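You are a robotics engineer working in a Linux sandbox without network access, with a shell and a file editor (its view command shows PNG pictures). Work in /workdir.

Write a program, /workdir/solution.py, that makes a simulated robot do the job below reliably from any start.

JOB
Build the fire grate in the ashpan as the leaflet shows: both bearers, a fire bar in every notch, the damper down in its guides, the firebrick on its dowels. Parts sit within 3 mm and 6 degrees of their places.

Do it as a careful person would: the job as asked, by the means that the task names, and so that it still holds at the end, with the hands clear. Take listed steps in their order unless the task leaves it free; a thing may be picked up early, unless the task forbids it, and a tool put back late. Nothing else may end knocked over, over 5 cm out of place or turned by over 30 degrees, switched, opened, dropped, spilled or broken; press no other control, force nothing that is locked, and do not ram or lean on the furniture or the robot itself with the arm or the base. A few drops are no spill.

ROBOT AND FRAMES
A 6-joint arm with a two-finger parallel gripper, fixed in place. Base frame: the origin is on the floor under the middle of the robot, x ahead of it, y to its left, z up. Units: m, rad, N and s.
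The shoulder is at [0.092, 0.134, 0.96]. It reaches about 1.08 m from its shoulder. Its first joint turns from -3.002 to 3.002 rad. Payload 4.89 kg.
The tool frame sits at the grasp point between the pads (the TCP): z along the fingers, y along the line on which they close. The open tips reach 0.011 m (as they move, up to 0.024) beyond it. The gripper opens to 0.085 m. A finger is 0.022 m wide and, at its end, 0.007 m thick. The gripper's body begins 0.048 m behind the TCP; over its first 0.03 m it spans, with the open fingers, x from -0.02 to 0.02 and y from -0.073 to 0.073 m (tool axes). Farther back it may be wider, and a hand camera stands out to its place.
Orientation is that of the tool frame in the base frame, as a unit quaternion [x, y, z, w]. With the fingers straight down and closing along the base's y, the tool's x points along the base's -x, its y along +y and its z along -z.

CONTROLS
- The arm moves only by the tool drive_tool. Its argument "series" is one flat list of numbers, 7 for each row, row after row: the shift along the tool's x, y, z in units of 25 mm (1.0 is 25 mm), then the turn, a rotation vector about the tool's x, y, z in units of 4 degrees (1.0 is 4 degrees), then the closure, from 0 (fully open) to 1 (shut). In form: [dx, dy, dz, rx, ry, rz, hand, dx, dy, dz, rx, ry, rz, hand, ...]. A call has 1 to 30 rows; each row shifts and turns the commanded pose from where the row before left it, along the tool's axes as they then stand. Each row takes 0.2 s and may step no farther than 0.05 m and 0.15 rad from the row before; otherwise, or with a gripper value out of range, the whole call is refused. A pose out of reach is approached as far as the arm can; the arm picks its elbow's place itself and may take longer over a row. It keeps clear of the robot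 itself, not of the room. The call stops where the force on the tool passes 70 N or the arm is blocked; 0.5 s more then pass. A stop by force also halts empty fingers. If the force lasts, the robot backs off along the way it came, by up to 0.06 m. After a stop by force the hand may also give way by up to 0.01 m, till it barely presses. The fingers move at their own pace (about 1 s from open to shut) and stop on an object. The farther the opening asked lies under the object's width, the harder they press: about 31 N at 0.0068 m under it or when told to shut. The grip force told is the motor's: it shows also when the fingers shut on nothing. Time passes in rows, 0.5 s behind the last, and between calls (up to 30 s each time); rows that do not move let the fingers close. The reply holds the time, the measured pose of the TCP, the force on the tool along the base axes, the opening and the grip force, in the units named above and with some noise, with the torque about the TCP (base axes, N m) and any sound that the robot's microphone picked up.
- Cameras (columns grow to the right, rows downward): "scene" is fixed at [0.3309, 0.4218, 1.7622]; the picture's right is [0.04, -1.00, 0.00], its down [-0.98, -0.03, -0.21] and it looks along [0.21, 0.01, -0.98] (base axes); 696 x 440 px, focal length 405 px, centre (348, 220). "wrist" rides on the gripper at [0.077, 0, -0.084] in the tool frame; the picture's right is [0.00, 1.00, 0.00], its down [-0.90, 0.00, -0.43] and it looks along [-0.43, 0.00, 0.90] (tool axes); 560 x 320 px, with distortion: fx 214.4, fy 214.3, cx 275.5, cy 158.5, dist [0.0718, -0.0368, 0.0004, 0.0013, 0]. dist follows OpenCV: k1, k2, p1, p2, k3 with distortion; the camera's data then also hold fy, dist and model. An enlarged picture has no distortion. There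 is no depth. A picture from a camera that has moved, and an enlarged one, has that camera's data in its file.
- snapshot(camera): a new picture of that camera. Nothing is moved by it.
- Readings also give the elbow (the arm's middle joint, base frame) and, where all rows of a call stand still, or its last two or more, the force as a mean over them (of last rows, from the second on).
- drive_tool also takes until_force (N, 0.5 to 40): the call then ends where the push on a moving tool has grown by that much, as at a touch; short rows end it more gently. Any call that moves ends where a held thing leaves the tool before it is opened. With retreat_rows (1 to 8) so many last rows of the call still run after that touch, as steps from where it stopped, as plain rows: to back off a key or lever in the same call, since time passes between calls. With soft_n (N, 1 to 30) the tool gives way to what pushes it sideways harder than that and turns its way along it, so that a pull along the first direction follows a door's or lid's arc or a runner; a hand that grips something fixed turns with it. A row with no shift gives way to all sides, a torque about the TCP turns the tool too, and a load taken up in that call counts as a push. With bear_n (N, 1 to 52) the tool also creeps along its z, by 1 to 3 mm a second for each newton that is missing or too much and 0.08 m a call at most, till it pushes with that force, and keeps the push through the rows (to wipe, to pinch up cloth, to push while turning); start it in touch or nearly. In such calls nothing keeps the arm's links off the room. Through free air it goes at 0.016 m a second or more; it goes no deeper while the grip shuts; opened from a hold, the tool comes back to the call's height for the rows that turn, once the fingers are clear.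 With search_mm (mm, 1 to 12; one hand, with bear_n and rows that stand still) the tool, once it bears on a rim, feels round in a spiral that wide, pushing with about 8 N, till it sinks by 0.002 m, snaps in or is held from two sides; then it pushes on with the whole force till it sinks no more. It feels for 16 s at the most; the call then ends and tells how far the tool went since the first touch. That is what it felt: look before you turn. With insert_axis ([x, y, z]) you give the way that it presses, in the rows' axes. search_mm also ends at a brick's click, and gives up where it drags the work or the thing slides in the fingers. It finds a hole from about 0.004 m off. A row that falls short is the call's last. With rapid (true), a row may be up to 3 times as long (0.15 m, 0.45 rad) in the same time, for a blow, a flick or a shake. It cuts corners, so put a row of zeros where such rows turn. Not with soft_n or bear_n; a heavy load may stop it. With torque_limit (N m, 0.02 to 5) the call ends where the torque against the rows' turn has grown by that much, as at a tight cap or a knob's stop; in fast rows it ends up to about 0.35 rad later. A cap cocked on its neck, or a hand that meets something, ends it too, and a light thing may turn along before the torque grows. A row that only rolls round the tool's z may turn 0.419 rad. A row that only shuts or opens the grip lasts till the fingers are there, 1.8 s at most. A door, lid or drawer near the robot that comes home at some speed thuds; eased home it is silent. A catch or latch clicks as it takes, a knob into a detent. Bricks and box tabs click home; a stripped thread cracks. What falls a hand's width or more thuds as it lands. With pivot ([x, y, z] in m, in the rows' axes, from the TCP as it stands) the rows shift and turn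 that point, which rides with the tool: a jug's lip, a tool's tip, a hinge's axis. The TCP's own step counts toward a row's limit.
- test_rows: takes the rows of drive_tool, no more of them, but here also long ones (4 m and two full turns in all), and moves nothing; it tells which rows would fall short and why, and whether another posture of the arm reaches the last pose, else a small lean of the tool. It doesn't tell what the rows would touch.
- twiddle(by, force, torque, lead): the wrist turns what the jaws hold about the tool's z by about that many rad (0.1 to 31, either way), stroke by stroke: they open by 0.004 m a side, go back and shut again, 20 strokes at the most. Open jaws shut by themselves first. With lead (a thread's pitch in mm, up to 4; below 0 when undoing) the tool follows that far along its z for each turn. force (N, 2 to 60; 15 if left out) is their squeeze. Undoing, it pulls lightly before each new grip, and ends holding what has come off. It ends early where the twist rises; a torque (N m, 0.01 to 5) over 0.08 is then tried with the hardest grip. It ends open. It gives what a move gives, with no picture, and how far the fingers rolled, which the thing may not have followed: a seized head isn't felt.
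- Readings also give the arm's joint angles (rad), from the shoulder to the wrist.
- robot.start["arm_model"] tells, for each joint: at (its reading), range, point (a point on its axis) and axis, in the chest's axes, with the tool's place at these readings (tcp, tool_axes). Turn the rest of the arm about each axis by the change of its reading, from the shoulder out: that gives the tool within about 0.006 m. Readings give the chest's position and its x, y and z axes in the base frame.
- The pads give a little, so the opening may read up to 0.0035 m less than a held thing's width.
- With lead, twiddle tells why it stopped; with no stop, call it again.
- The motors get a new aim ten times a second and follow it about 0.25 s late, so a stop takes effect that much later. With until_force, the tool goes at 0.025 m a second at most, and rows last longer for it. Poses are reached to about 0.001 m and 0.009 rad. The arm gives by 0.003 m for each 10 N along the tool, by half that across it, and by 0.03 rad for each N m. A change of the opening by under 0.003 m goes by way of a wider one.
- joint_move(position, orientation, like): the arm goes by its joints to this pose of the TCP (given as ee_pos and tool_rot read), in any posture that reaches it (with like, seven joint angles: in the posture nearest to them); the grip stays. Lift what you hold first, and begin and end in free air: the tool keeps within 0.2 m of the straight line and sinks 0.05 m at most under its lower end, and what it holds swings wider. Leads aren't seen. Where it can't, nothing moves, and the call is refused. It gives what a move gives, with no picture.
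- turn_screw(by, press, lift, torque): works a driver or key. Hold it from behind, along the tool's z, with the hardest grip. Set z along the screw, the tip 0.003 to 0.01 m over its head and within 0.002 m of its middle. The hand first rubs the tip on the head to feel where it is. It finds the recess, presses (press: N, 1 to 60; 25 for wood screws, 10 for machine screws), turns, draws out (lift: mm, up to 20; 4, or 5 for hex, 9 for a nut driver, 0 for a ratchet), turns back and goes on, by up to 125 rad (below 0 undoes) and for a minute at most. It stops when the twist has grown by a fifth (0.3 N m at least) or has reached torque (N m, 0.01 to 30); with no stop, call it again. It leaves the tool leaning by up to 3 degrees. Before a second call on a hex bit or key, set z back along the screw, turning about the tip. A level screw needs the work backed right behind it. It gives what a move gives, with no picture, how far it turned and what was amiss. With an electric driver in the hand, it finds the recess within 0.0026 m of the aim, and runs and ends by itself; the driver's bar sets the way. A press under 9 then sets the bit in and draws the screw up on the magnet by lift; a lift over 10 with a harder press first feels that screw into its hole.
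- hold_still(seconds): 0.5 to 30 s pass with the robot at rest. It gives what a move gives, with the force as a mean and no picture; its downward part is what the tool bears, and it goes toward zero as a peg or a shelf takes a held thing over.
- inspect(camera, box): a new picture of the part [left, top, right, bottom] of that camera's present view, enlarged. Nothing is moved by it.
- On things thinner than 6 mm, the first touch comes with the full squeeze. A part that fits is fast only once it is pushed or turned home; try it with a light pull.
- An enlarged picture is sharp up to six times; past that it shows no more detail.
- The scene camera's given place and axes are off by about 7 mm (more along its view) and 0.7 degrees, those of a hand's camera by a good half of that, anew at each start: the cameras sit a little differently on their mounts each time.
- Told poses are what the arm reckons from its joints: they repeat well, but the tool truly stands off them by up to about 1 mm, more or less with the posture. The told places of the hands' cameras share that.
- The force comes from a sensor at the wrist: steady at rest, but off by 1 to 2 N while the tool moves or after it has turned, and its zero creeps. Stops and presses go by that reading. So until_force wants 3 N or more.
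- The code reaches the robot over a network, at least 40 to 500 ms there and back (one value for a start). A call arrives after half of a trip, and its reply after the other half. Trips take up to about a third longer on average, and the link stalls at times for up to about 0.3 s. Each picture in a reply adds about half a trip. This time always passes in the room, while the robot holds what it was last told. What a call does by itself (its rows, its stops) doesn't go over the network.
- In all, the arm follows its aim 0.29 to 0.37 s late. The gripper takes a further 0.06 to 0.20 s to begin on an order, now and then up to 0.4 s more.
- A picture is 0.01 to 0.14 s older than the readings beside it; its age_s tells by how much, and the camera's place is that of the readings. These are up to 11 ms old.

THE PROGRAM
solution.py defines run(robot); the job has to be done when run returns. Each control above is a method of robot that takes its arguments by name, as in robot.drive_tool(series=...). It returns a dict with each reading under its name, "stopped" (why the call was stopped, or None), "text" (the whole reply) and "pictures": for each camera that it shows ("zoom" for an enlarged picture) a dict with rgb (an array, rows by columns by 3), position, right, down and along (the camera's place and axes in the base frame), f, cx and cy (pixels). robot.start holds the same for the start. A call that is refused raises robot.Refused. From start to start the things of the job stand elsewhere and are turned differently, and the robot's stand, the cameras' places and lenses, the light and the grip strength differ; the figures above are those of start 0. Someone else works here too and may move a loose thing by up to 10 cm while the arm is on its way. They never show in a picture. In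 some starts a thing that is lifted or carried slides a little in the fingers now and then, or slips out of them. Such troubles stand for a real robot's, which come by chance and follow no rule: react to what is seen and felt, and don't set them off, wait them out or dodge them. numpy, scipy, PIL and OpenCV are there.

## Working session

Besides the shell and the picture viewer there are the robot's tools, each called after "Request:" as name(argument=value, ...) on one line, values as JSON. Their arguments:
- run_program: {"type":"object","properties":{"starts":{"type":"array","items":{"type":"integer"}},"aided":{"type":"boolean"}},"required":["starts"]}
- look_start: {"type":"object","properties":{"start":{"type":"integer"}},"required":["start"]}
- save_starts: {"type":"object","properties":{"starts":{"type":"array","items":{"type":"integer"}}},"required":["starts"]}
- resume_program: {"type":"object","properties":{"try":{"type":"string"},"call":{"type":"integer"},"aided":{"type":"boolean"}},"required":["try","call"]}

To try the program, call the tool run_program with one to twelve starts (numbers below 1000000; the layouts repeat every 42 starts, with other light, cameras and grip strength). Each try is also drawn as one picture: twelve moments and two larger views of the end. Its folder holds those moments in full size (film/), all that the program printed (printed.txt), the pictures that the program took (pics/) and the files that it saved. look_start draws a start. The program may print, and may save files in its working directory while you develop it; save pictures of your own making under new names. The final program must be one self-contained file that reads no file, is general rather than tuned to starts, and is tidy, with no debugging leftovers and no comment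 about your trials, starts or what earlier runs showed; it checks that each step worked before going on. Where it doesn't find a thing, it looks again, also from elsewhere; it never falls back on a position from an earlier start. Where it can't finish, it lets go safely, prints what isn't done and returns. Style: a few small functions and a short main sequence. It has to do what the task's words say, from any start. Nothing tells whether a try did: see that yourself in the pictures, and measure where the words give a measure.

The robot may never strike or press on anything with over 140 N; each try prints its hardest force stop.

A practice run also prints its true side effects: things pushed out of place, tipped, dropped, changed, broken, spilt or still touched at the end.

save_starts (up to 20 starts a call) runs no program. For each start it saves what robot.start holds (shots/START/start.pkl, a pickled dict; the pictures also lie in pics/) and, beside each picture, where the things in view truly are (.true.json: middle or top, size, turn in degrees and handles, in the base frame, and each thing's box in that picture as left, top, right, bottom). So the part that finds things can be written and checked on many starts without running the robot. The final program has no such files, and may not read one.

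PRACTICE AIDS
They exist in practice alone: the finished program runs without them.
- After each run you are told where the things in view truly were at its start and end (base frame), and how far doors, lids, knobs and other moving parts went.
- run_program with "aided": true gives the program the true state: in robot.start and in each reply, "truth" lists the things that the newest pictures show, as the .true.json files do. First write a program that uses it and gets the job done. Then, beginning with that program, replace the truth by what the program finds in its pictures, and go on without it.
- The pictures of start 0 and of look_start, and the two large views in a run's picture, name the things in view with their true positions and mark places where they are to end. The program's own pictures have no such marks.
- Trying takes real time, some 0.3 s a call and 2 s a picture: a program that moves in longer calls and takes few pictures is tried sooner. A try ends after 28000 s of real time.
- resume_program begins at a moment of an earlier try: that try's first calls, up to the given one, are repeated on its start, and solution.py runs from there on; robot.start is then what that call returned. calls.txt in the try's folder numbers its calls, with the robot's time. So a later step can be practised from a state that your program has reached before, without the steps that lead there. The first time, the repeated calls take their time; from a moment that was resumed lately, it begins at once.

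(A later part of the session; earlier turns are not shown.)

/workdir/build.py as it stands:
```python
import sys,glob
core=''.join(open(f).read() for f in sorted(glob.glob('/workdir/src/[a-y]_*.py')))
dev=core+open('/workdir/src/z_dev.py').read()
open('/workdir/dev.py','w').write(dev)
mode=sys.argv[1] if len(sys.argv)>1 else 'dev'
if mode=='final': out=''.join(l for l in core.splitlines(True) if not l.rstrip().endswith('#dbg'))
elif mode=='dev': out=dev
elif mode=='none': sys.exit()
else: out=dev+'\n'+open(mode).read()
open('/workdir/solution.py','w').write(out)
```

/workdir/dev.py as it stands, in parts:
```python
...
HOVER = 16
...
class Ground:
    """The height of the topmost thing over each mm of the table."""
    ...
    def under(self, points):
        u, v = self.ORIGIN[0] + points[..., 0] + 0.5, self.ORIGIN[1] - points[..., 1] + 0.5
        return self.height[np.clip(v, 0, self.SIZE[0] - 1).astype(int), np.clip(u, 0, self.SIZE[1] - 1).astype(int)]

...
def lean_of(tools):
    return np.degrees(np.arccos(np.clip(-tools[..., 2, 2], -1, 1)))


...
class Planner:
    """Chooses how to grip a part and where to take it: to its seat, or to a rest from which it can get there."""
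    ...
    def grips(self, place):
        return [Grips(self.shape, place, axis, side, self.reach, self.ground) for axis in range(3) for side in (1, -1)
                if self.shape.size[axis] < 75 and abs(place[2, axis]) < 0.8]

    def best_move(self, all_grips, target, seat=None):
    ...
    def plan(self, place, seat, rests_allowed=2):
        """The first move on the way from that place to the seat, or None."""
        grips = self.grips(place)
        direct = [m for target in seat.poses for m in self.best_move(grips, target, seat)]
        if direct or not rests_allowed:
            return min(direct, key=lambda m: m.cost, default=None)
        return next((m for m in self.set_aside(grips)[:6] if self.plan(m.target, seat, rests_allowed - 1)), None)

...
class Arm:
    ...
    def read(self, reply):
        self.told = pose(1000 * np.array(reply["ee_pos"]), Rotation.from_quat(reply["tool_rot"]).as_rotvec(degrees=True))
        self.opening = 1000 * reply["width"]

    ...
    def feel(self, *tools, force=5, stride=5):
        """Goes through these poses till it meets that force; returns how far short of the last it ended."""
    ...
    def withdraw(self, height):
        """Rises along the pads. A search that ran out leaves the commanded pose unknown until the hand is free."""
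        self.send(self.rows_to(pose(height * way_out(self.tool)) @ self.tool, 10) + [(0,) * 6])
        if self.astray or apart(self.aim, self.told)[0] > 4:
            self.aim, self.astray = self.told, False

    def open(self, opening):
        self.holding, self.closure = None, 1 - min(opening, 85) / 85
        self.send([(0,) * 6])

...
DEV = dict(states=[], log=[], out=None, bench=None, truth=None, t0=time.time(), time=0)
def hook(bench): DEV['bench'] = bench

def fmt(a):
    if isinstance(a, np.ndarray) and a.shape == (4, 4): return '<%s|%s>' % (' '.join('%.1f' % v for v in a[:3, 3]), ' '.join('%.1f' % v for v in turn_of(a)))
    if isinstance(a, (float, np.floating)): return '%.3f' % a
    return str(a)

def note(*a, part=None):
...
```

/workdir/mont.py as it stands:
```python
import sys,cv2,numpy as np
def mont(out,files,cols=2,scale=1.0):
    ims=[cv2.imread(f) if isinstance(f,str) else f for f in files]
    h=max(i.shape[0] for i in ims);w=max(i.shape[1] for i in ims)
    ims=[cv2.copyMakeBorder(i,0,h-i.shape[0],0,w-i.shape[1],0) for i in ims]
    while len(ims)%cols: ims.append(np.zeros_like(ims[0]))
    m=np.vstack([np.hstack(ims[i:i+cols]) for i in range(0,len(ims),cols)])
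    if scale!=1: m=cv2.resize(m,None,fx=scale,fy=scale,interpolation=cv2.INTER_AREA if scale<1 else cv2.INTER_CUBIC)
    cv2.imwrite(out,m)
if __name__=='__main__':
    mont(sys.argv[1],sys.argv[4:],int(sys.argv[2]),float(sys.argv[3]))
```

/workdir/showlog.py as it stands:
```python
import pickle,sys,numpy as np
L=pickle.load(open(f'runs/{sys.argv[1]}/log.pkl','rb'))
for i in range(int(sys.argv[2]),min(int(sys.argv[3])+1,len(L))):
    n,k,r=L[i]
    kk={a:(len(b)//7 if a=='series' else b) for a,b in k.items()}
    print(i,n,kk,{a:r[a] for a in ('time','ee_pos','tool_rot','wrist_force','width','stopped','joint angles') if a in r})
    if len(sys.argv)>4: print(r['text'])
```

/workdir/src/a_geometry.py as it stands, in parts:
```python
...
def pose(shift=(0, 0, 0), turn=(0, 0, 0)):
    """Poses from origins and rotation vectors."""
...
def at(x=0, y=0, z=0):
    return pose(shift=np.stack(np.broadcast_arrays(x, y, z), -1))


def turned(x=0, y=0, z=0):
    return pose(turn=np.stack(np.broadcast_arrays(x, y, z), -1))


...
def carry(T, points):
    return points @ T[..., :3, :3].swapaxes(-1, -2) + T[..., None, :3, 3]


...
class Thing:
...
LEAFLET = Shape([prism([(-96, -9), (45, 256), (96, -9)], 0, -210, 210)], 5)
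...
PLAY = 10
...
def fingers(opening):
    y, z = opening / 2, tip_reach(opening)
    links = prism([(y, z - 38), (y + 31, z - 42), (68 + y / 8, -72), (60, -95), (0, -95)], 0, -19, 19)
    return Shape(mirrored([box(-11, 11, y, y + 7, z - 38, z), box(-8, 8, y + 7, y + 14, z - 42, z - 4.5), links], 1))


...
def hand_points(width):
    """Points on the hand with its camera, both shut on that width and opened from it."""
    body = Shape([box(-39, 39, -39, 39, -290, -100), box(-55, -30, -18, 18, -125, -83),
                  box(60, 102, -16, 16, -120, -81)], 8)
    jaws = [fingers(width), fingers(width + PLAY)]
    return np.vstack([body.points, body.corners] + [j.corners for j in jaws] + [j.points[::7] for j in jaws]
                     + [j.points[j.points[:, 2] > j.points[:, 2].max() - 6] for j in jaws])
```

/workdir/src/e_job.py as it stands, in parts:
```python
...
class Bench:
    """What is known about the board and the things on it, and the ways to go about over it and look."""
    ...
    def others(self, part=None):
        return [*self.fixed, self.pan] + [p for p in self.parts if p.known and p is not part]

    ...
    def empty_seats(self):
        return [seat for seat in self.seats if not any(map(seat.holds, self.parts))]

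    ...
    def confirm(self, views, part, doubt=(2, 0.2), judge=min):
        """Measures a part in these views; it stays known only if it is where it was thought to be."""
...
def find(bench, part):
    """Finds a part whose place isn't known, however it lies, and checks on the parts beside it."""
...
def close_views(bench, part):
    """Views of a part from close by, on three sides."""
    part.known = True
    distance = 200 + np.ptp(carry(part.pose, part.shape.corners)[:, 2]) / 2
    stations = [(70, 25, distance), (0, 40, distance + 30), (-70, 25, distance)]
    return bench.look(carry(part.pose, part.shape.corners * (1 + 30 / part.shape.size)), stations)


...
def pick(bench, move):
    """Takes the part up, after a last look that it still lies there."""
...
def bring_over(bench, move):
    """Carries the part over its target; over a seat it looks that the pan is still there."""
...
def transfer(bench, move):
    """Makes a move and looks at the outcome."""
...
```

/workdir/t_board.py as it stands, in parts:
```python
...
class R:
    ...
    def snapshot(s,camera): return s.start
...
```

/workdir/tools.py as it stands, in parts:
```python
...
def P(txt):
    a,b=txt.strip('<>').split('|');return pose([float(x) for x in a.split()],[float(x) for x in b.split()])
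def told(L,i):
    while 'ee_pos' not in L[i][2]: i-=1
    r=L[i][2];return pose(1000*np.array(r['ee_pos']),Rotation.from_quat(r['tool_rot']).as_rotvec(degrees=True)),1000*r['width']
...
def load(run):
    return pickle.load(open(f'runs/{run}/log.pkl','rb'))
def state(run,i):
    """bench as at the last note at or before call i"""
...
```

Request:
run_program(starts=[4,12,3,8,11,26,5,6], aided=true)

```text
start 4: the program ran to its end; ended at 370 s after 120 calls; force stops 0; side effects: none; picture: runs/020_start4/film.png
truly, at the start (base frame, m): grate bearer middle [0.894, 0.244, 0.765], turned -45.0 degrees; grate bearer middle [0.93, 0.209, 0.765], turned -45.0 degrees; fire bar middle [0.495, 0.445, 0.763], turned -45.0 degrees; fire bar middle [0.523, 0.474, 0.763], turned -45.0 degrees; fire bar middle [0.552, 0.502, 0.763], turned -45.0 degrees; fire bar middle [0.58, 0.53, 0.763], turned -45.0 degrees; fire bar middle [0.608, 0.559, 0.763], turned -45.0 degrees; fire bar middle [0.636, 0.587, 0.763], turned -45.0 degrees; fire bar middle [0.665, 0.615, 0.763], turned -45.0 degrees; damper plate middle [1.011, 0.191, 0.781], turned -45.0 degrees; firebrick middle [0.909, 0.038, 0.775], turned 15.0 degrees
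truly, at the end (base frame, m): grate bearer middle [0.742, 0.417, 0.78], turned -45.0 degrees; grate bearer middle [0.813, 0.347, 0.78], turned -45.0 degrees; fire bar middle [0.495, 0.445, 0.763], turned -45.0 degrees; fire bar middle [0.523, 0.474, 0.763], turned -45.0 degrees; fire bar middle [0.552, 0.502, 0.763], turned -45.0 degrees; fire bar middle [0.58, 0.53, 0.763], turned -45.0 degrees; fire bar middle [0.608, 0.559, 0.763], turned -45.0 degrees; fire bar middle [0.636, 0.587, 0.763], turned -45.0 degrees; fire bar middle [0.665, 0.615, 0.763], turned -45.0 degrees; damper plate middle [1.011, 0.191, 0.781], turned -45.0 degrees; firebrick middle [0.909, 0.038, 0.775], turned 15.0 degrees
drops {0, 1}
Setback: test drop of grate bearer.
Setback: test drop of grate bearer.
Stopped: test done.
Not in place: fire bar, fire bar, fire bar, fire bar, fire bar, fire bar, fire bar, damper plate, firebrick
real 608

start 12: the program ran to its end; ended at 509 s after 168 calls; force stops 0; side effects: none; picture: runs/020_start12/film.png
truly, at the start (base frame, m): grate bearer middle [0.824, 0.315, 0.765], turned -45.0 degrees; grate bearer middle [0.859, 0.279, 0.765], turned -45.0 degrees; fire bar middle [0.424, 0.516, 0.763], turned -45.0 degrees; fire bar middle [0.453, 0.544, 0.763], turned -45.0 degrees; fire bar middle [0.481, 0.573, 0.763], turned -45.0 degrees; fire bar middle [0.509, 0.601, 0.763], turned -45.0 degrees; fire bar middle [0.537, 0.629, 0.763], turned -45.0 degrees; fire bar middle [0.566, 0.658, 0.763], turned -45.0 degrees; fire bar middle [0.594, 0.686, 0.763], turned -45.0 degrees; damper plate middle [0.94, 0.262, 0.781], turned -45.0 degrees; firebrick middle [0.712, 0.265, 0.775], turned -27.0 degrees
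truly, at the end (base frame, m): grate bearer middle [0.672, 0.488, 0.78], turned 135.0 degrees; grate bearer middle [0.742, 0.417, 0.78], turned -45.0 degrees; fire bar middle [0.424, 0.516, 0.763], turned -45.0 degrees; fire bar middle [0.453, 0.544, 0.763], turned -45.0 degrees; fire bar middle [0.481, 0.573, 0.763], turned -45.0 degrees; fire bar middle [0.509, 0.601, 0.763], turned -45.0 degrees; fire bar middle [0.537, 0.629, 0.763], turned -45.0 degrees; fire bar middle [0.566, 0.658, 0.763], turned -45.0 degrees; fire bar middle [0.594, 0.686, 0.763], turned -45.0 degrees; damper plate middle [0.94, 0.262, 0.781], turned -45.0 degrees; firebrick middle [0.712, 0.265, 0.775], turned -27.0 degrees
drops {0, 1}
Setback: test drop of grate bearer.
Setback: test drop of grate bearer.
Stopped: test done.
Not in place: fire bar, fire bar, fire bar, fire bar, fire bar, fire bar, fire bar, damper plate, firebrick
real 812

start 3: the program ran to its end; ended at 756 s after 258 calls; force stops 0; side effects: none; picture: runs/020_start3/film.png
truly, at the start (base frame, m): grate bearer middle [0.894, 0.315, 0.765], turned -45.0 degrees; grate bearer middle [0.93, 0.279, 0.765], turned -45.0 degrees; fire bar middle [0.495, 0.516, 0.763], turned -45.0 degrees; fire bar middle [0.523, 0.544, 0.763], turned -45.0 degrees; fire bar middle [0.552, 0.573, 0.763], turned -45.0 degrees; fire bar middle [0.58, 0.601, 0.763], turned -45.0 degrees; fire bar middle [0.608, 0.629, 0.763], turned -45.0 degrees; fire bar middle [0.636, 0.658, 0.763], turned -45.0 degrees; fire bar middle [0.665, 0.686, 0.763], turned -45.0 degrees; damper plate middle [1.011, 0.262, 0.781], turned -45.0 degrees; firebrick middle [0.804, 0.192, 0.775], turned 62.0 degrees
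truly, at the end (base frame, m): grate bearer middle [0.742, 0.487, 0.78], turned -45.0 degrees; grate bearer middle [0.813, 0.417, 0.78], turned -45.0 degrees; fire bar middle [0.495, 0.516, 0.763], turned -45.0 degrees; fire bar middle [0.523, 0.544, 0.763], turned -45.0 degrees; fire bar middle [0.552, 0.573, 0.763], turned -45.0 degrees; fire bar middle [0.787, 0.461, 0.791], turned 135.0 degrees; fire bar middle [0.778, 0.452, 0.791], turned -45.0 degrees; fire bar middle [0.636, 0.658, 0.763], turned -45.0 degrees; fire bar middle [0.665, 0.686, 0.763], turned -45.0 degrees; damper plate middle [1.011, 0.262, 0.781], turned -45.0 degrees; firebrick middle [0.804, 0.192, 0.775], turned 62.0 degrees
drops {2, 3}
Setback: test drop of fire bar.
Setback: test drop of fire bar.
Stopped: test done.
Not in place: fire bar, fire bar, fire bar, fire bar, fire bar, damper plate, firebrick
real 1071

start 8: the program ran to its end; ended at 400 s after 154 calls; force stops 0; side effects: none; picture: runs/020_start8/film.png
truly, at the start (base frame, m): grate bearer middle [0.824, 0.173, 0.765], turned -45.0 degrees; grate bearer middle [0.859, 0.138, 0.765], turned -45.0 degrees; fire bar middle [0.424, 0.375, 0.763], turned -45.0 degrees; fire bar middle [0.453, 0.403, 0.763], turned -45.0 degrees; fire bar middle [0.481, 0.431, 0.763], turned -45.0 degrees; fire bar middle [0.509, 0.46, 0.763], turned -45.0 degrees; fire bar middle [0.537, 0.488, 0.763], turned -45.0 degrees; fire bar middle [0.566, 0.516, 0.763], turned -45.0 degrees; fire bar middle [0.594, 0.544, 0.763], turned -45.0 degrees; damper plate middle [0.94, 0.12, 0.781], turned -45.0 degrees; firebrick middle [0.887, 0.044, 0.775], turned 56.0 degrees
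truly, at the end (base frame, m): grate bearer middle [0.671, 0.347, 0.78], turned -45.0 degrees; grate bearer middle [0.742, 0.276, 0.78], turned -45.0 degrees; fire bar middle [0.424, 0.375, 0.763], turned -45.0 degrees; fire bar middle [0.453, 0.403, 0.763], turned -45.0 degrees; fire bar middle [0.481, 0.431, 0.763], turned -45.0 degrees; fire bar middle [0.716, 0.32, 0.791], turned -45.0 degrees; fire bar middle [0.707, 0.311, 0.791], turned -45.0 degrees; fire bar middle [0.566, 0.516, 0.763], turned -45.0 degrees; fire bar middle [0.594, 0.544, 0.763], turned -45.0 degrees; damper plate middle [0.94, 0.12, 0.781], turned -45.0 degrees; firebrick middle [0.887, 0.044, 0.775], turned 57.0 degrees
drops {2, 3}
Setback: test drop of fire bar.
Setback: test drop of fire bar.
Stopped: test done.
Not in place: fire bar, fire bar, fire bar, fire bar, fire bar, damper plate, firebrick
real 684

start 11: the program ran to its end; ended at 622 s after 255 calls; force stops 0; side effects: none; picture: runs/020_start11/film.png
truly, at the start (base frame, m): grate bearer middle [0.788, 0.209, 0.765], turned -45.0 degrees; grate bearer middle [0.824, 0.173, 0.765], turned -45.0 degrees; fire bar middle [0.389, 0.41, 0.763], turned -45.0 degrees; fire bar middle [0.417, 0.438, 0.763], turned -45.0 degrees; fire bar middle [0.445, 0.467, 0.763], turned -45.0 degrees; fire bar middle [0.474, 0.495, 0.763], turned -45.0 degrees; fire bar middle [0.502, 0.523, 0.763], turned -45.0 degrees; fire bar middle [0.53, 0.552, 0.763], turned -45.0 degrees; fire bar middle [0.559, 0.58, 0.763], turned -45.0 degrees; damper plate middle [0.905, 0.156, 0.781], turned -45.0 degrees; firebrick middle [0.991, 0.114, 0.766], turned -111.0 degrees; fire grate board middle [0.647, 0.322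, 0.752], turned -45.0 degrees; ashpan middle [0.677, 0.341, 0.767], turned -45.0 degrees
truly, at the end (base frame, m): grate bearer middle [0.636, 0.381, 0.78], turned -45.0 degrees; grate bearer middle [0.707, 0.311, 0.78], turned -45.0 degrees; fire bar middle [0.643, 0.318, 0.791], turned -45.0 degrees; fire bar middle [0.699, 0.373, 0.791], turned -45.0 degrees; fire bar middle [0.69, 0.364, 0.791], turned -45.0 degrees; fire bar middle [0.681, 0.355, 0.791], turned -45.0 degrees; fire bar middle [0.672, 0.346, 0.791], turned -45.0 degrees; fire bar middle [0.663, 0.336, 0.791], turned -45.0 degrees; fire bar middle [0.653, 0.328, 0.791], turned -45.0 degrees; damper plate middle [0.905, 0.156, 0.781], turned -45.0 degrees; firebrick middle [0.991, 0.114, 0.766], turned -111.0 degrees
drops {8, 5}
Setback: test drop of fire bar.
Setback: test drop of fire bar.
Stopped: test done.
Not in place: damper plate, firebrick
real 912

start 26: the program ran to its end; ended at 700 s after 266 calls; force stops 0; side effects: none; picture: runs/020_start26/film.png
truly, at the start (base frame, m): grate bearer middle [0.824, 0.173, 0.765], turned -45.0 degrees; grate bearer middle [0.859, 0.138, 0.765], turned -45.0 degrees; fire bar middle [0.424, 0.375, 0.763], turned -45.0 degrees; fire bar middle [0.453, 0.403, 0.763], turned -45.0 degrees; fire bar middle [0.481, 0.431, 0.763], turned -45.0 degrees; fire bar middle [0.509, 0.46, 0.763], turned -45.0 degrees; fire bar middle [0.537, 0.488, 0.763], turned -45.0 degrees; fire bar middle [0.566, 0.516, 0.763], turned -45.0 degrees; fire bar middle [0.594, 0.544, 0.763], turned -45.0 degrees; damper plate middle [0.94, 0.12, 0.781], turned -45.0 degrees; firebrick middle [0.742, 0.1, 0.775], turned 154.0 degrees
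truly, at the end (base frame, m): grate bearer middle [0.672, 0.346, 0.78], turned -45.0 degrees; grate bearer middle [0.742, 0.276, 0.78], turned -45.0 degrees; fire bar middle [0.68, 0.283, 0.791], turned -45.0 degrees; fire bar middle [0.734, 0.339, 0.791], turned -45.0 degrees; fire bar middle [0.725, 0.33, 0.791], turned -45.0 degrees; fire bar middle [0.716, 0.321, 0.791], turned -45.0 degrees; fire bar middle [0.706, 0.311, 0.791], turned -45.0 degrees; fire bar middle [0.698, 0.301, 0.791], turned -45.0 degrees; fire bar middle [0.688, 0.293, 0.791], turned -45.0 degrees; damper plate middle [0.94, 0.12, 0.781], turned -45.0 degrees; firebrick middle [0.741, 0.1, 0.775], turned 154.0 degrees
drops {8, 5}
Setback: test drop of fire bar.
Setback: test drop of fire bar.
Stopped: test done.
Not in place: damper plate, firebrick
real 995

start 5: the program ran to its end; ended at 751 s after 296 calls; force stops 0; side effects: none; picture: runs/020_start5/film.png
truly, at the start (base frame, m): grate bearer middle [0.753, 0.244, 0.765], turned -45.0 degrees; grate bearer middle [0.788, 0.209, 0.765], turned -45.0 degrees; fire bar middle [0.354, 0.445, 0.763], turned -45.0 degrees; fire bar middle [0.382, 0.474, 0.763], turned -45.0 degrees; fire bar middle [0.41, 0.502, 0.763], turned -45.0 degrees; fire bar middle [0.438, 0.53, 0.763], turned -45.0 degrees; fire bar middle [0.467, 0.559, 0.763], turned -45.0 degrees; fire bar middle [0.495, 0.587, 0.763], turned -45.0 degrees; fire bar middle [0.523, 0.615, 0.763], turned -45.0 degrees; damper plate middle [0.87, 0.191, 0.781], turned -45.0 degrees; firebrick middle [0.634, 0.214, 0.775], turned 55.0 degrees
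truly, at the end (base frame, m): grate bearer middle [0.602, 0.418, 0.78], turned -45.0 degrees; grate bearer middle [0.672, 0.347, 0.78], turned -45.0 degrees; fire bar middle [0.61, 0.355, 0.791], turned -45.0 degrees; fire bar middle [0.664, 0.41, 0.791], turned -45.0 degrees; fire bar middle [0.655, 0.401, 0.791], turned -45.0 degrees; fire bar middle [0.646, 0.392, 0.791], turned -45.0 degrees; fire bar middle [0.636, 0.383, 0.791], turned -45.0 degrees; fire bar middle [0.627, 0.373, 0.791], turned -45.0 degrees; fire bar middle [0.618, 0.364, 0.791], turned -45.0 degrees; damper plate middle [0.573, 0.446, 0.785], turned -45.0 degrees; firebrick middle [0.708, 0.311, 0.805], turned 135.0 degrees
drops {9, 10}
Setback: test drop of damper plate.
Setback: test drop of firebrick.
Setback: something is in the fingers' way.
The fire grate is built.
real 1080

start 6: the program ran to its end; ended at 846 s after 307 calls; force stops 0; side effects: none; picture: runs/020_start6/film.png
truly, at the start (base frame, m): grate bearer middle [0.824, 0.315, 0.765], turned -45.0 degrees; grate bearer middle [0.859, 0.279, 0.765], turned -45.0 degrees; fire bar middle [0.424, 0.516, 0.763], turned -45.0 degrees; fire bar middle [0.453, 0.544, 0.763], turned -45.0 degrees; fire bar middle [0.481, 0.573, 0.763], turned -45.0 degrees; fire bar middle [0.509, 0.601, 0.763], turned -45.0 degrees; fire bar middle [0.537, 0.629, 0.763], turned -45.0 degrees; fire bar middle [0.566, 0.658, 0.763], turned -45.0 degrees; fire bar middle [0.594, 0.686, 0.763], turned -45.0 degrees; damper plate middle [0.94, 0.262, 0.781], turned -45.0 degrees; firebrick middle [0.653, 0.337, 0.775], turned 78.0 degrees
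truly, at the end (base frame, m): grate bearer middle [0.672, 0.488, 0.78], turned -45.0 degrees; grate bearer middle [0.742, 0.418, 0.78], turned -45.0 degrees; fire bar middle [0.679, 0.425, 0.791], turned -45.0 degrees; fire bar middle [0.735, 0.48, 0.791], turned -45.0 degrees; fire bar middle [0.725, 0.472, 0.791], turned -45.0 degrees; fire bar middle [0.716, 0.462, 0.791], turned -45.0 degrees; fire bar middle [0.707, 0.452, 0.791], turned -45.0 degrees; fire bar middle [0.698, 0.443, 0.791], turned -45.0 degrees; fire bar middle [0.689, 0.434, 0.791], turned -45.0 degrees; damper plate middle [0.643, 0.517, 0.785], turned -45.0 degrees; firebrick middle [0.778, 0.381, 0.805], turned -45.0 degrees
drops {9, 10}
Setback: test drop of damper plate.
Setback: test drop of firebrick.
The fire grate is built.
real 1156
```

```bash
cd /workdir && cat > drops.py <<'E'
import sys,glob,re
for d in sorted(glob.glob(f'runs/{sys.argv[1]}_start*')):
    on=False;print(d[5:])
    for l in open(d+'/dbg.txt'):
        l=re.sub(r'^\[\d+/\d+ ','[',l.strip())
        if 'SETBACK' in l or 'STUCK' in l: on=True;print(' ',l)
        elif on and 'PLAN' in l:
            print('    ',re.sub(r'(\.\d)\d\d',r'\1',l[:l.index('<')]),l[l.rindex('<'):])
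        elif on and 'examine' in l: print('    ',l[:150])
        elif on and 'pan 3' in l: on=False
E
python3 drops.py 020
```

```text
020_start11
  [#137] SETBACK test drop of fire bar
     [#149] examine fire bar 3 0.193 <-53.2 56.0 54.5|-0.1 172.9 39.7> TRUE-est [-0.5  0.3  0.6] yaw 0.0 tilt 154/154
     [#149] PLAN fire bar 19.7 7 37.9 57.4  <140.0 -85.0 76.0|100.8 41.8 -100.8>
     [#165] PLAN fire bar 19.1 7 30.0 60.1  <0.1 61.0 41.6|-0.0 -0.0 -180.0>
  [#225] SETBACK test drop of fire bar
     [#237] examine fire bar 3 0.193 <-57.3 -32.7 13.8|-0.1 -4.0 179.7> TRUE-est [-0.5 -0.1  0.2] yaw 0.0 tilt 0/3
     [#237] PLAN fire bar 50.2 7 45.0 45.0  <-0.1 -4.0 41.6|0.0 0.0 180.0>
  [#254] STUCK test done
020_start12
  [#52] SETBACK test drop of grate bearer
     [#64] examine grate bearer 3 0.215 <-8.2 35.4 36.7|-0.1 -89.3 -0.1> TRUE-est [0.1 0.8 1. ] yaw 10.0 tilt 90/89
     [#64] PLAN grate bearer 16.2 33 45.0 44.9  <40.0 -85.0 59.0|-84.9 -35.2 35.2>
     [#80] PLAN grate bearer 13.4 6 37.5 52.4  <240.0 -85.0 16.5|0.0 0.0 90.0>
     [#96] PLAN grate bearer 3.3 6 0.1 0.0  <-50.0 35.2 31.2|0.0 0.0 180.0>
  [#122] SETBACK test drop of grate bearer
     [#134] examine grate bearer 3 0.212 <96.1 30.4 38.5|136.1 0.9 -117.4> TRUE-est [ 0.4 -0.1  2.3] yaw 180.0 tilt 100/98
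     [#134] PLAN grate bearer 16.3 33 45.5 44.8  <40.0 -85.0 59.0|41.8 -100.8 -100.8>
     [#150] PLAN grate bearer 14.4 6 45.0 45.0  <49.9 35.0 31.2|0.0 0.0 180.0>
  [#167] STUCK test done
020_start26
  [#137] SETBACK test drop of fire bar
     [#149] examine fire bar 3 0.229 <-130.1 8.4 27.4|-15.1 81.2 142.5> TRUE-est [ 0.3 -0.6  0.7] yaw -8.0 tilt 59/60
     [#149] PLAN fire bar 12.5 28 47.2 32.9  <240.0 -85.0 76.0|-100.8 41.8 100.8>
     [#177] examine fire bar 3 0.184 <191.7 -143.4 3.5|-39.5 101.4 -103.1> TRUE-est [ 0.   0.1 -0.3] yaw 223.0 tilt 90/89
     [#177] PLAN fire bar 29.8 28 30.0 60.2  <40.0 -85.0 76.0|100.8 -41.8 100.8>
     [#193] PLAN fire bar 19.9 7 30.0 59.7  <0.2 60.9 41.6|0.0 0.0 0.0>
  [#253] SETBACK test drop of fire bar
     [#265] examine fire bar 3 0.274 <0.5 -3.8 41.7|1.4 -0.2 0.3> TRUE-est [ 0.5 -0.7  0.6] yaw 0.0 tilt 0/1
  [#265] STUCK test done
020_start3
  [#86] SETBACK test drop of fire bar
     [#98] examine fire bar 3 0.218 <-134.4 39.1 17.4|-3.2 5.2 1.0> TRUE-est [ 0.4 -0.6  0.6] yaw 1.0 tilt 7/6
     [#98] PLAN fire bar 4.3 7 3.0 5.2  <-0.1 35.1 41.6|0.0 0.0 -0.0>
  [#124] SETBACK test drop of fire bar
     [#136] examine fire bar 3 0.192 <-106.8 53.4 33.2|-30.8 116.3 117.6> TRUE-est [ 0.4 -0.  -0.2] yaw 7.0 tilt 90/91
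     [#136] PLAN fire bar 11.3 28 15.0 51.9  <240.0 -85.0 76.0|-100.8 41.8 100.8>
     [#164] examine fire bar 3 0.199 <301.8 -24.6 3.0|-85.1 -34.4 34.5> TRUE-est [-0.2 -0.3  0. ] yaw 44.0 tilt 90/90
     [#164] PLAN fire bar 6.8 28 1.1 0.1  <140.0 -85.0 3.5|-90.0 -0.0 -0.0>
     [#180] PLAN fire bar 20.9 28 30.0 59.9  <40.0 -85.0 76.0|-69.3 69.3 69.3>
     [#208] examine fire bar 3 0.205 <126.0 -84.2 2.8|-85.2 -0.1 0.2> TRUE-est [ 0.3 -0.2  0.2] yaw 180.0 tilt 90/85
     [#208] PLAN fire bar 9.3 28 6.0 0.1  <140.0 -85.0 3.5|-90.0 -0.0 -0.0>
     [#224] PLAN fire bar 20.9 28 30.0 60.0  <40.0 -85.0 76.0|-69.3 69.3 69.3>
     [#240] PLAN fire bar 19.6 7 30.0 60.0  <-0.1 48.2 41.6|0.0 0.0 -0.0>
  [#257] STUCK test done
020_start4
  [#52] SETBACK test drop of grate bearer
     [#64] examine grate bearer 3 0.149 <121.2 24.4 16.2|0.2 0.3 -0.1> TRUE-est [ 0.5 -0.1 -0. ] yaw 0.0 tilt 0/0
     [#64] PLAN grate bearer 20.0 6 0.0 0.0  <-49.9 35.1 31.2|0.0 0.0 0.1>
  [#90] SETBACK test drop of grate bearer
     [#102] examine grate bearer 3 0.150 <196.4 21.7 16.0|-0.2 -0.2 -0.1> TRUE-est [ 0.2 -0.3  0.3] yaw 0.0 tilt 0/0
     [#102] PLAN grate bearer 3.3 6 0.1 0.0  <50.0 35.1 31.2|0.0 0.0 0.0>
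  [#119] STUCK test done
020_start5
  [#205] SETBACK test drop of damper plate
     [#217] examine damper plate 3 0.159 <118.1 49.4 30.4|-0.5 0.5 178.9> TRUE-est [-0.7  0.   1.5] yaw -1.0 tilt 0/0
     [#217] PLAN damper plate 4.3 8 0.3 0.2  <-90.6 35.2 35.3|0.0 0.0 180.0>
  [#243] SETBACK test drop of firebrick
     [#255] examine firebrick 3 0.210 <158.7 -49.2 10.2|-66.2 -69.6 -67.6> TRUE-est [-0.8  0.4  0.7] yaw 84.0 tilt 90/89
     [#255] PLAN firebrick 13.7 68 37.5 53.5  <99.9 35.2 55.0|0.0 0.0 0.0>
  [#260] SETBACK something is in the fingers' way
     [#272] examine firebrick 3 0.230 <80.4 -66.5 9.9|68.4 71.2 -67.6> TRUE-est [-0.9 -0.1  1. ] yaw 93.0 tilt 90/91
     [#272] PLAN firebrick 13.6 68 37.5 53.6  <99.9 35.2 55.0|-0.0 -0.0 -180.0>
020_start6
  [#205] SETBACK test drop of damper plate
     [#217] examine damper plate 3 0.047 <25.7 10.2 79.5|124.2 -124.8 7.6> TRUE-est [146.   47.1 -48.1] yaw 0.0 tilt 19/174
     [#245] examine damper plate 3 0.191 <171.9 57.2 30.6|0.2 -18.8 -0.1> TRUE-est [-0.2  0.1  0.8] yaw 0.0 tilt 19/19
     [#245] PLAN damper plate 7.2 8 18.8 0.1  <-90.7 35.1 35.3|0.0 0.0 -0.0>
  [#271] SETBACK test drop of firebrick
     [#283] examine firebrick 3 0.307 <147.9 -52.9 16.2|5.2 -102.6 4.2> TRUE-est [0.2 0.6 0.2] yaw 6.0 tilt 77/103
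     [#283] PLAN firebrick 11.1 68 52.5 25.3  <100.1 34.9 55.0|0.0 0.0 180.0>
020_start8
  [#86] SETBACK test drop of fire bar
     [#98] examine fire bar 3 0.242 <-133.8 35.9 16.8|1.4 5.7 0.0> TRUE-est [ 0.7 -0.5  0.3] yaw 0.0 tilt 5/6
     [#98] PLAN fire bar 4.1 7 1.1 5.3  <0.0 35.0 41.6|0.0 0.0 0.0>
  [#124] SETBACK test drop of fire bar
     [#136] examine fire bar 3 0.228 <-148.1 16.4 13.3|1.8 -0.1 0.7> TRUE-est [ 0.9 -0.8 -0.3] yaw 1.0 tilt 0/2
     [#136] PLAN fire bar 6.5 7 1.4 0.0  <-0.0 48.0 41.6|0.0 0.0 0.1>
  [#153] STUCK test done
```

```bash
cd /workdir && grep -h -A2 "PLAN.* \(76\|59\).0|" runs/020_*/dbg.txt | cut -c1-190; python3 showlog.py 020_start3 184 190; grep -A6 '#255. PLAN' runs/020_start5/dbg.txt | cut -c1-200;  python3 showlog.py 020_start5 256 260
```

```text
[649/370 #149] PLAN fire bar 19.789 7 37.953 57.421 <33.2 -0.0 1.9|-50.5 -0.0 -172.8> <140.0 -85.0 76.0|100.8 41.8 -100.8>
[661/390 #151] confirm fire bar 1 0.742 <-53.7 56.0 55.0|-0.2 173.6 37.6> [0.36 0.76 0.74] TRUE-est [ 0.   0.3 -0. ] yaw 0.0 tilt 154/155
[677/407 #157] lowered -2 -0.069 <-0.8 -0.2 -1.1|0.2 0.1 -0.0>
--
[499/210 #64] PLAN grate bearer 16.238 33 45.005 44.965 <1.6 0.0 15.8|-41.7 100.9 100.9> <40.0 -85.0 59.0|-84.9 -35.2 35.2>
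[512/234 #66] confirm grate bearer 1 0.866 <-8.1 35.5 36.3|-0.0 -89.3 0.0> [0.87 0.76 0.93] TRUE-est [-0.   0.8  1.5] yaw 10.0 tilt 90/89
[528/250 #72] lowered -2 0.724 <1.0 0.4 0.0|-0.0 -0.0 -0.1>
--
[723/409 #134] PLAN grate bearer 16.375 33 45.529 44.800 <1.6 -0.0 15.8|-85.0 -35.0 -35.0> <40.0 -85.0 59.0|41.8 -100.8 -100.8>
[734/429 #136] confirm grate bearer 1 0.838 <96.1 30.3 38.5|135.3 0.5 -118.0> [0.84 0.73 0.91] TRUE-est [ 0.4 -0.   2.3] yaw 180.0 tilt 100/98
[750/445 #142] lowered -2 0.754 <0.1 0.7 -1.0|-0.2 0.1 0.1>
--
[661/387 #149] PLAN fire bar 12.541 28 47.278 32.968 <-4.5 0.0 13.6|-81.8 -44.5 -44.5> <240.0 -85.0 76.0|-100.8 41.8 100.8>
[674/406 #151] confirm fire bar 1 0.835 <-129.6 8.5 27.8|-15.1 80.1 143.1> [0.89 0.83 0.77] TRUE-est [-0.3 -0.7  0.4] yaw -8.0 tilt 59/59
[689/423 #157] lowered -2 0.946 <-1.2 -0.1 -0.4|0.0 -0.1 -0.0>
--
[755/467 #177] PLAN fire bar 29.856 28 30.011 60.278 <-37.1 0.0 39.6|87.8 23.3 -23.3> <40.0 -85.0 76.0|100.8 -41.8 100.8>
[764/484 #179] confirm fire bar 1 0.868 <191.6 -143.6 3.4|-39.5 101.4 -102.8> [0.9  0.87 0.76] TRUE-est [ 0.1  0.3 -0.1] yaw 223.0 tilt 90/89
[779/501 #185] lowered -2 0.464 <0.6 -0.4 0.2|-0.2 0.2 0.3>
--
[699/401 #136] PLAN fire bar 11.351 28 15.015 51.955 <-0.8 0.0 14.1|-86.4 -29.8 -29.8> <240.0 -85.0 76.0|-100.8 41.8 100.8>
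[711/419 #138] confirm fire bar 1 0.953 <-106.8 53.3 32.7|-31.3 115.1 119.5> [0.95 0.96 0.81] TRUE-est [0.4 0.1 0.3] yaw 7.0 tilt 90/89
[727/436 #144] lowered -2 0.183 <-0.1 0.3 -0.2|0.1 -0.2 -0.1>
--
[847/534 #180] PLAN fire bar 20.930 28 30.000 59.989 <7.3 0.0 23.4|-29.6 -110.4 -110.4> <40.0 -85.0 76.0|-69.3 69.3 69.3>
[854/546 #182] confirm fire bar 1 0.803 <139.7 -84.8 3.3|-89.9 -0.1 0.1> [0.71 0.88 0.8 ] TRUE-est [ 0.8 -1.  -0.3] yaw 0.0 tilt 90/90
[868/563 #188] lowered -2 0.714 <0.7 0.0 -0.2|0.0 0.2 -0.0>
--
[994/663 #224] PLAN fire bar 20.962 28 30.000 60.044 <7.3 -0.0 23.4|-29.5 -110.4 -110.4> <40.0 -85.0 76.0|-69.3 69.3 69.3>
[1001/676 #226] confirm fire bar 1 0.890 <139.7 -84.7 3.2|-90.0 0.0 -0.1> [0.89 0.96 0.8 ] TRUE-est [ 0.  -0.4 -0.2] yaw 180.0 tilt 90/90
[1016/693 #232] lowered -2 0.444 <0.4 0.4 -0.1|0.0 -0.1 -0.0>
184 drive_tool {'series': 18, 'until_force': 6} {'time': 553.1, 'ee_pos': [0.7886, 0.2728, 0.7761], 'tool_rot': [0.371, 0.892, -0.098, 0.24], 'wrist_force': [-0.1, 0.1, -0.1], 'width': 0.0384, 'stopped': None, 'joint angles': [0.325, 0.906, 0.0, 1.396, 2.555, 2.035, 1.052]}
185 drive_tool {'series': 1} {'time': 554.6, 'ee_pos': [0.7885, 0.2728, 0.7762], 'tool_rot': [0.371, 0.892, -0.098, 0.24], 'wrist_force': [-0.4, 0.1, 0.4], 'width': 0.0282, 'stopped': None, 'joint angles': [0.325, 0.906, 0.0, 1.396, 2.555, 2.035, 1.052]}
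186 drive_tool {'series': 4} {'time': 556.4, 'ee_pos': [0.7885, 0.2725, 0.8009], 'tool_rot': [0.371, 0.892, -0.098, 0.24], 'wrist_force': [-0.3, 0.3, -2.2], 'width': 0.0282, 'stopped': None, 'joint angles': [0.325, 0.867, 0.0, 1.395, 2.515, 2.035, 1.052]}
187 drive_tool {'series': 15} {'time': 560.5, 'ee_pos': [0.7382, 0.3222, 0.8515], 'tool_rot': [0.331, 0.8, 0.191, -0.462], 'wrist_force': [-2.3, 0.2, 1.5], 'width': 0.0282, 'stopped': None, 'joint angles': [0.049, 1.143, 0.0, 0.654, 0.935, 0.874, 0.503]}
188 drive_tool {'series': 8, 'until_force': 3} {'time': 563.2, 'ee_pos': [0.7384, 0.3228, 0.8308], 'tool_rot': [0.331, 0.8, 0.192, -0.463], 'wrist_force': [-0.2, -0.2, 0.6], 'width': 0.0282, 'stopped': "stopped in row 8: the force on the tool changed by as much as was asked; the commanded pose now lies on the row's line, as far along as the tool got", 'joint angles': [0.049, 1.164, 0.0, 0.665, 0.967, 0.874, 0.503]}
189 drive_tool {'series': 1} {'time': 565.3, 'ee_pos': [0.7385, 0.3227, 0.8308], 'tool_rot': [0.331, 0.8, 0.192, -0.463], 'wrist_force': [-0.1, -0.7, -0.1], 'width': 0.0352, 'stopped': None, 'joint angles': [0.049, 1.166, 0.0, 0.665, 0.967, 0.874, 0.503]}
190 drive_tool {'series': 4} {'time': 567.1, 'ee_pos': [0.7386, 0.3227, 0.856], 'tool_rot': [0.331, 0.8, 0.192, -0.463], 'wrist_force': [0.5, -0.4, -0.9], 'width': 0.0352, 'stopped': None, 'joint angles': [0.049, 1.141, 0.0, 0.646, 0.925, 0.874, 0.503]}
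[948/628 #255] PLAN firebrick 13.708 68 37.500 53.573 <3.8 0.0 11.2|0.0 126.4 0.0> <99.9 35.2 55.0|0.0 0.0 0.0>
[959/646 #257] confirm firebrick 1 0.998 <158.8 -49.3 9.9|72.3 -68.6 70.7> [1.   0.99 1.  ] TRUE-est [-0.9  0.5  1. ] yaw 84.0 tilt 90/91
[965/654 #260] SETBACK something is in the fingers' way
[994/664 #266] search firebrick [158.79 -49.25   9.94] 110 0.264 <80.7 -66.4 11.4|70.9 69.6 -64.7> TRUE-est [-1.2 -0.2 -0.5] yaw 93.0 tilt 90/92
[1020/687 #272] examine firebrick 3 0.230 <80.4 -66.5 9.9|68.4 71.2 -67.6> TRUE-est [-0.9 -0.1  1. ] yaw 93.0 tilt 90/91
[1020/687 #272] confirm firebrick 3 0.992 <80.4 -66.4 9.9|68.8 71.0 -67.4> [1.   0.99 0.99] TRUE-est [-0.9 -0.2  1. ] yaw 93.0 tilt 90/91
[1024/687 #272] PLAN firebrick 13.661 68 37.500 53.696 <3.8 -0.0 11.2|-160.6 0.0 -81.3> <99.9 35.2 55.0|-0.0 -0.0 -180.0>
256 drive_tool {'series': 17} {'time': 646.8, 'ee_pos': [0.6877, 0.2061, 0.8573], 'tool_rot': [-0.383, 0.866, 0.129, 0.293], 'wrist_force': [-0.1, 0.0, -1.6], 'width': 0.0847, 'stopped': None, 'joint angles': [-0.07, 0.513, 0.0, 2.028, 2.985, 1.073, -0.791]}
257 inspect {'camera': 'wrist', 'box': [206, 35, 364, 126]} {'stopped': None}
258 drive_tool {'series': 1} {'time': 648.2, 'ee_pos': [0.6875, 0.206, 0.8574], 'tool_rot': [-0.384, 0.866, 0.129, 0.293], 'wrist_force': [-0.5, 0.3, -1.0], 'width': 0.0781, 'stopped': None, 'joint angles': [-0.07, 0.513, 0.0, 2.028, 2.983, 1.073, -0.791]}
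259 drive_tool {'series': 19, 'until_force': 6} {'time': 652.3, 'ee_pos': [0.6879, 0.2067, 0.7877], 'tool_rot': [-0.384, 0.866, 0.131, 0.293], 'wrist_force': [-0.1, -0.1, 0.0], 'width': 0.0781, 'stopped': "stopped in row 18: the force on the tool changed by as much as was asked; the commanded pose now lies on the row's line, as far along as the tool got", 'joint angles': [-0.07, 0.672, 0.0, 2.032, 3.145, 1.072, -0.791]}
260 drive_tool {'series': 5} {'time': 654.1, 'ee_pos': [0.6881, 0.2072, 0.8179], 'tool_rot': [-0.384, 0.866, 0.129, 0.293], 'wrist_force': [0.0, 0.0, -0.3], 'width': 0.0781, 'stopped': None, 'joint angles': [-0.068, 0.604, 0.0, 2.032, 3.079, 1.073, -0.789]}
```

```bash
cd /workdir && cat > mkresume.py <<'E'
import sys,pickle,subprocess,base64
run,call,test=sys.argv[1],int(sys.argv[2]),sys.argv[3]
S=[s for s in pickle.load(open(f'runs/{run}/states.pkl','rb')) if s[0]<=call][-1][2]
L=pickle.load(open(f'runs/{run}/log.pkl','rb'))
import numpy as np
pics={c:{k:(np.zeros_like(v) if k=='rgb' else v) for k,v in p.items()} for c,p in L[0][2]['pictures'].items()}
import zlib
blob=base64.b64encode(zlib.compress(pickle.dumps((S,pics)))).decode()
open('o/resume.py','w').write(f'''
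import base64, zlib
def restored(robot):
    S, pics = pickle.loads(zlib.decompress(base64.b64decode("{blob}")))
    robot.start = dict(robot.hold_still(seconds=0.5), pictures=pics); DEV['log'][0] = ('start', {{}}, robot.start)
    b = Bench(robot); hook(b)
    b.board.pose, b.mounts['wrist'].pose, b.mounts['scene'].pose, parts, leaf, b.pan.pose = S
    for p, (T, k) in zip(b.parts, parts): p.pose, p.known = T, k
    b.fixed = b.fixed[:2] + [Thing(LEAFLET, leaf)]; b.surveyed = True
    return b
def truth_of(b, name, spot):
    r = b.robot.snapshot(camera='wrist')
    c = [(carry(inv(b.board.pose), 1000 * np.array(t['centre']))[0], t) for t in r['truth'] if t['name'] == name]
    p, t = min(c, key=lambda x: norm(x[0] - spot))
    return p.round(1), t['yaw'] + 45, t['tilt']
'''+open(test).read())
subprocess.run(['python3','build.py','o/resume.py'])
E
cat > x_end.py <<'E'
def test_run(robot):
    b = restored(robot); arm = b.arm; part = b.parts[3]; seat = b.empty_seats()[0]
    for k in range(4):
        move = b.move = Planner(part, b.others(part), b.reach).plan(part.pose, seat)
        note('PLAN', move.width, lean_of(move.pick), move.held, move.target)
        if move.target[2, 3] < 70: transfer(b, move); continue
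        say = lambda w: note(w, arm.tool @ move.held, *truth_of(b, part.name, (arm.tool @ move.held)[:3, 3]))
        pick(b, move); say('lifted')
        bring_over(b, move); say('over')
        goal = move.target @ inv(move.held)
        note(arm.feel(at(z=HOVER) @ goal, at(z=-2) @ goal, force=3, stride=3.5) - 2); say('down')
        arm.open(move.width + PLAY - 3); say('open')
        arm.withdraw(25); say('away')
        part.pose = move.target
        if b.confirm(close_views(b, part), part):
            pl = Planner(part, b.others(part), b.reach)
            transfer(b, pl.best_move(pl.grips(part.pose), at(140, -85, 3.5) @ turned(x=-90))[0])
        else: find(b, part)
E
python3 mkresume.py 020_start3 180 x_end.py; sed -n 178,184p runs/020_start3/calls.txt | cut -c1-100
cat > t.py <<'E'
from tools import *
for n,m in ((255,259),(272,276)):
    L,b,a=state('020_start5',n);T=inv(b.board.pose)@told(L,m)[0];pk=b.brick.pose@inv(a[6]);print(fmt(T),fmt(pk),L[m][2]['stopped'],carry(T,fingers(78).corners)[:,2].min(),carry(T,hand_points(68))[:,2].min())
    b.brick.pose=P('<80.4 -66.5 9.9|68.4 71.2 -67.6>');p=carry(T,hand_points(68));o=Ground(b.others()).under(p)-p[:,2];print(o.max(),hand_points(68)[o.argmax()],p[o.argmax()])
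E
python3 t.py
```

```text
178 530.6 s inspect
179 534.4 s drive_tool
180 534.7 s inspect
181 546.0 s drive_tool
182 546.3 s inspect
183 548.5 s drive_tool
184 553.1 s drive_tool
<159.5 -51.9 38.6|-108.8 103.4 37.0> <158.9 -52.8 21.2|-108.7 103.3 37.1> stopped in row 18: the force on the tool changed by as much as was asked; the commanded pose now lies on the row's line, as far along as the tool got 21.00908964547358 18.46123892423257
-0.2878252647985775 [11.   46.   13.62] [113.53 -54.73  21.18]
<81.2 -69.0 21.9|-107.5 104.2 36.5> <80.5 -70.1 21.1|-107.6 104.2 36.5> None 4.3658957214212535 1.8136141391493155
19.252836820295496 [11.   34.   16.84] [ 47.14 -68.55   1.82]
```

Request:
resume_program(try="020_start3", call=180, aided=true)

```text
start 3: the program ran to its end; ended at 878 s after 149 calls; force stops 0; side effects: none; picture: runs/021_start3/film.png
truly, at the start (base frame, m): grate bearer middle [0.894, 0.315, 0.765], turned -45.0 degrees; grate bearer middle [0.93, 0.279, 0.765], turned -45.0 degrees; fire bar middle [0.495, 0.516, 0.763], turned -45.0 degrees; fire bar middle [0.523, 0.544, 0.763], turned -45.0 degrees; fire bar middle [0.552, 0.573, 0.763], turned -45.0 degrees; fire bar middle [0.58, 0.601, 0.763], turned -45.0 degrees; fire bar middle [0.608, 0.629, 0.763], turned -45.0 degrees; fire bar middle [0.636, 0.658, 0.763], turned -45.0 degrees; fire bar middle [0.665, 0.686, 0.763], turned -45.0 degrees; damper plate middle [1.011, 0.262, 0.781], turned -45.0 degrees; firebrick middle [0.804, 0.192, 0.775], turned 62.0 degrees
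truly, at the end (base frame, m): grate bearer middle [0.742, 0.487, 0.78], turned -45.0 degrees; grate bearer middle [0.813, 0.417, 0.78], turned -45.0 degrees; fire bar middle [0.495, 0.516, 0.763], turned -45.0 degrees; fire bar middle [0.523, 0.544, 0.763], turned -45.0 degrees; fire bar middle [0.552, 0.573, 0.763], turned -45.0 degrees; fire bar middle [0.791, 0.27, 0.752], turned -45.0 degrees; fire bar middle [0.778, 0.452, 0.791], turned -45.0 degrees; fire bar middle [0.636, 0.658, 0.763], turned -45.0 degrees; fire bar middle [0.665, 0.686, 0.763], turned -45.0 degrees; damper plate middle [1.011, 0.262, 0.781], turned -45.0 degrees; firebrick middle [0.804, 0.192, 0.775], turned 62.0 degrees; ashpan middle [0.783, 0.447, 0.767], turned -45.0 degrees; fire grate board middle [0.753, 0.428, 0.752], turned -45.0 degrees; leaflet middle [1.047, 0.618, 0.873], turned -50.0 degrees
real 328
```

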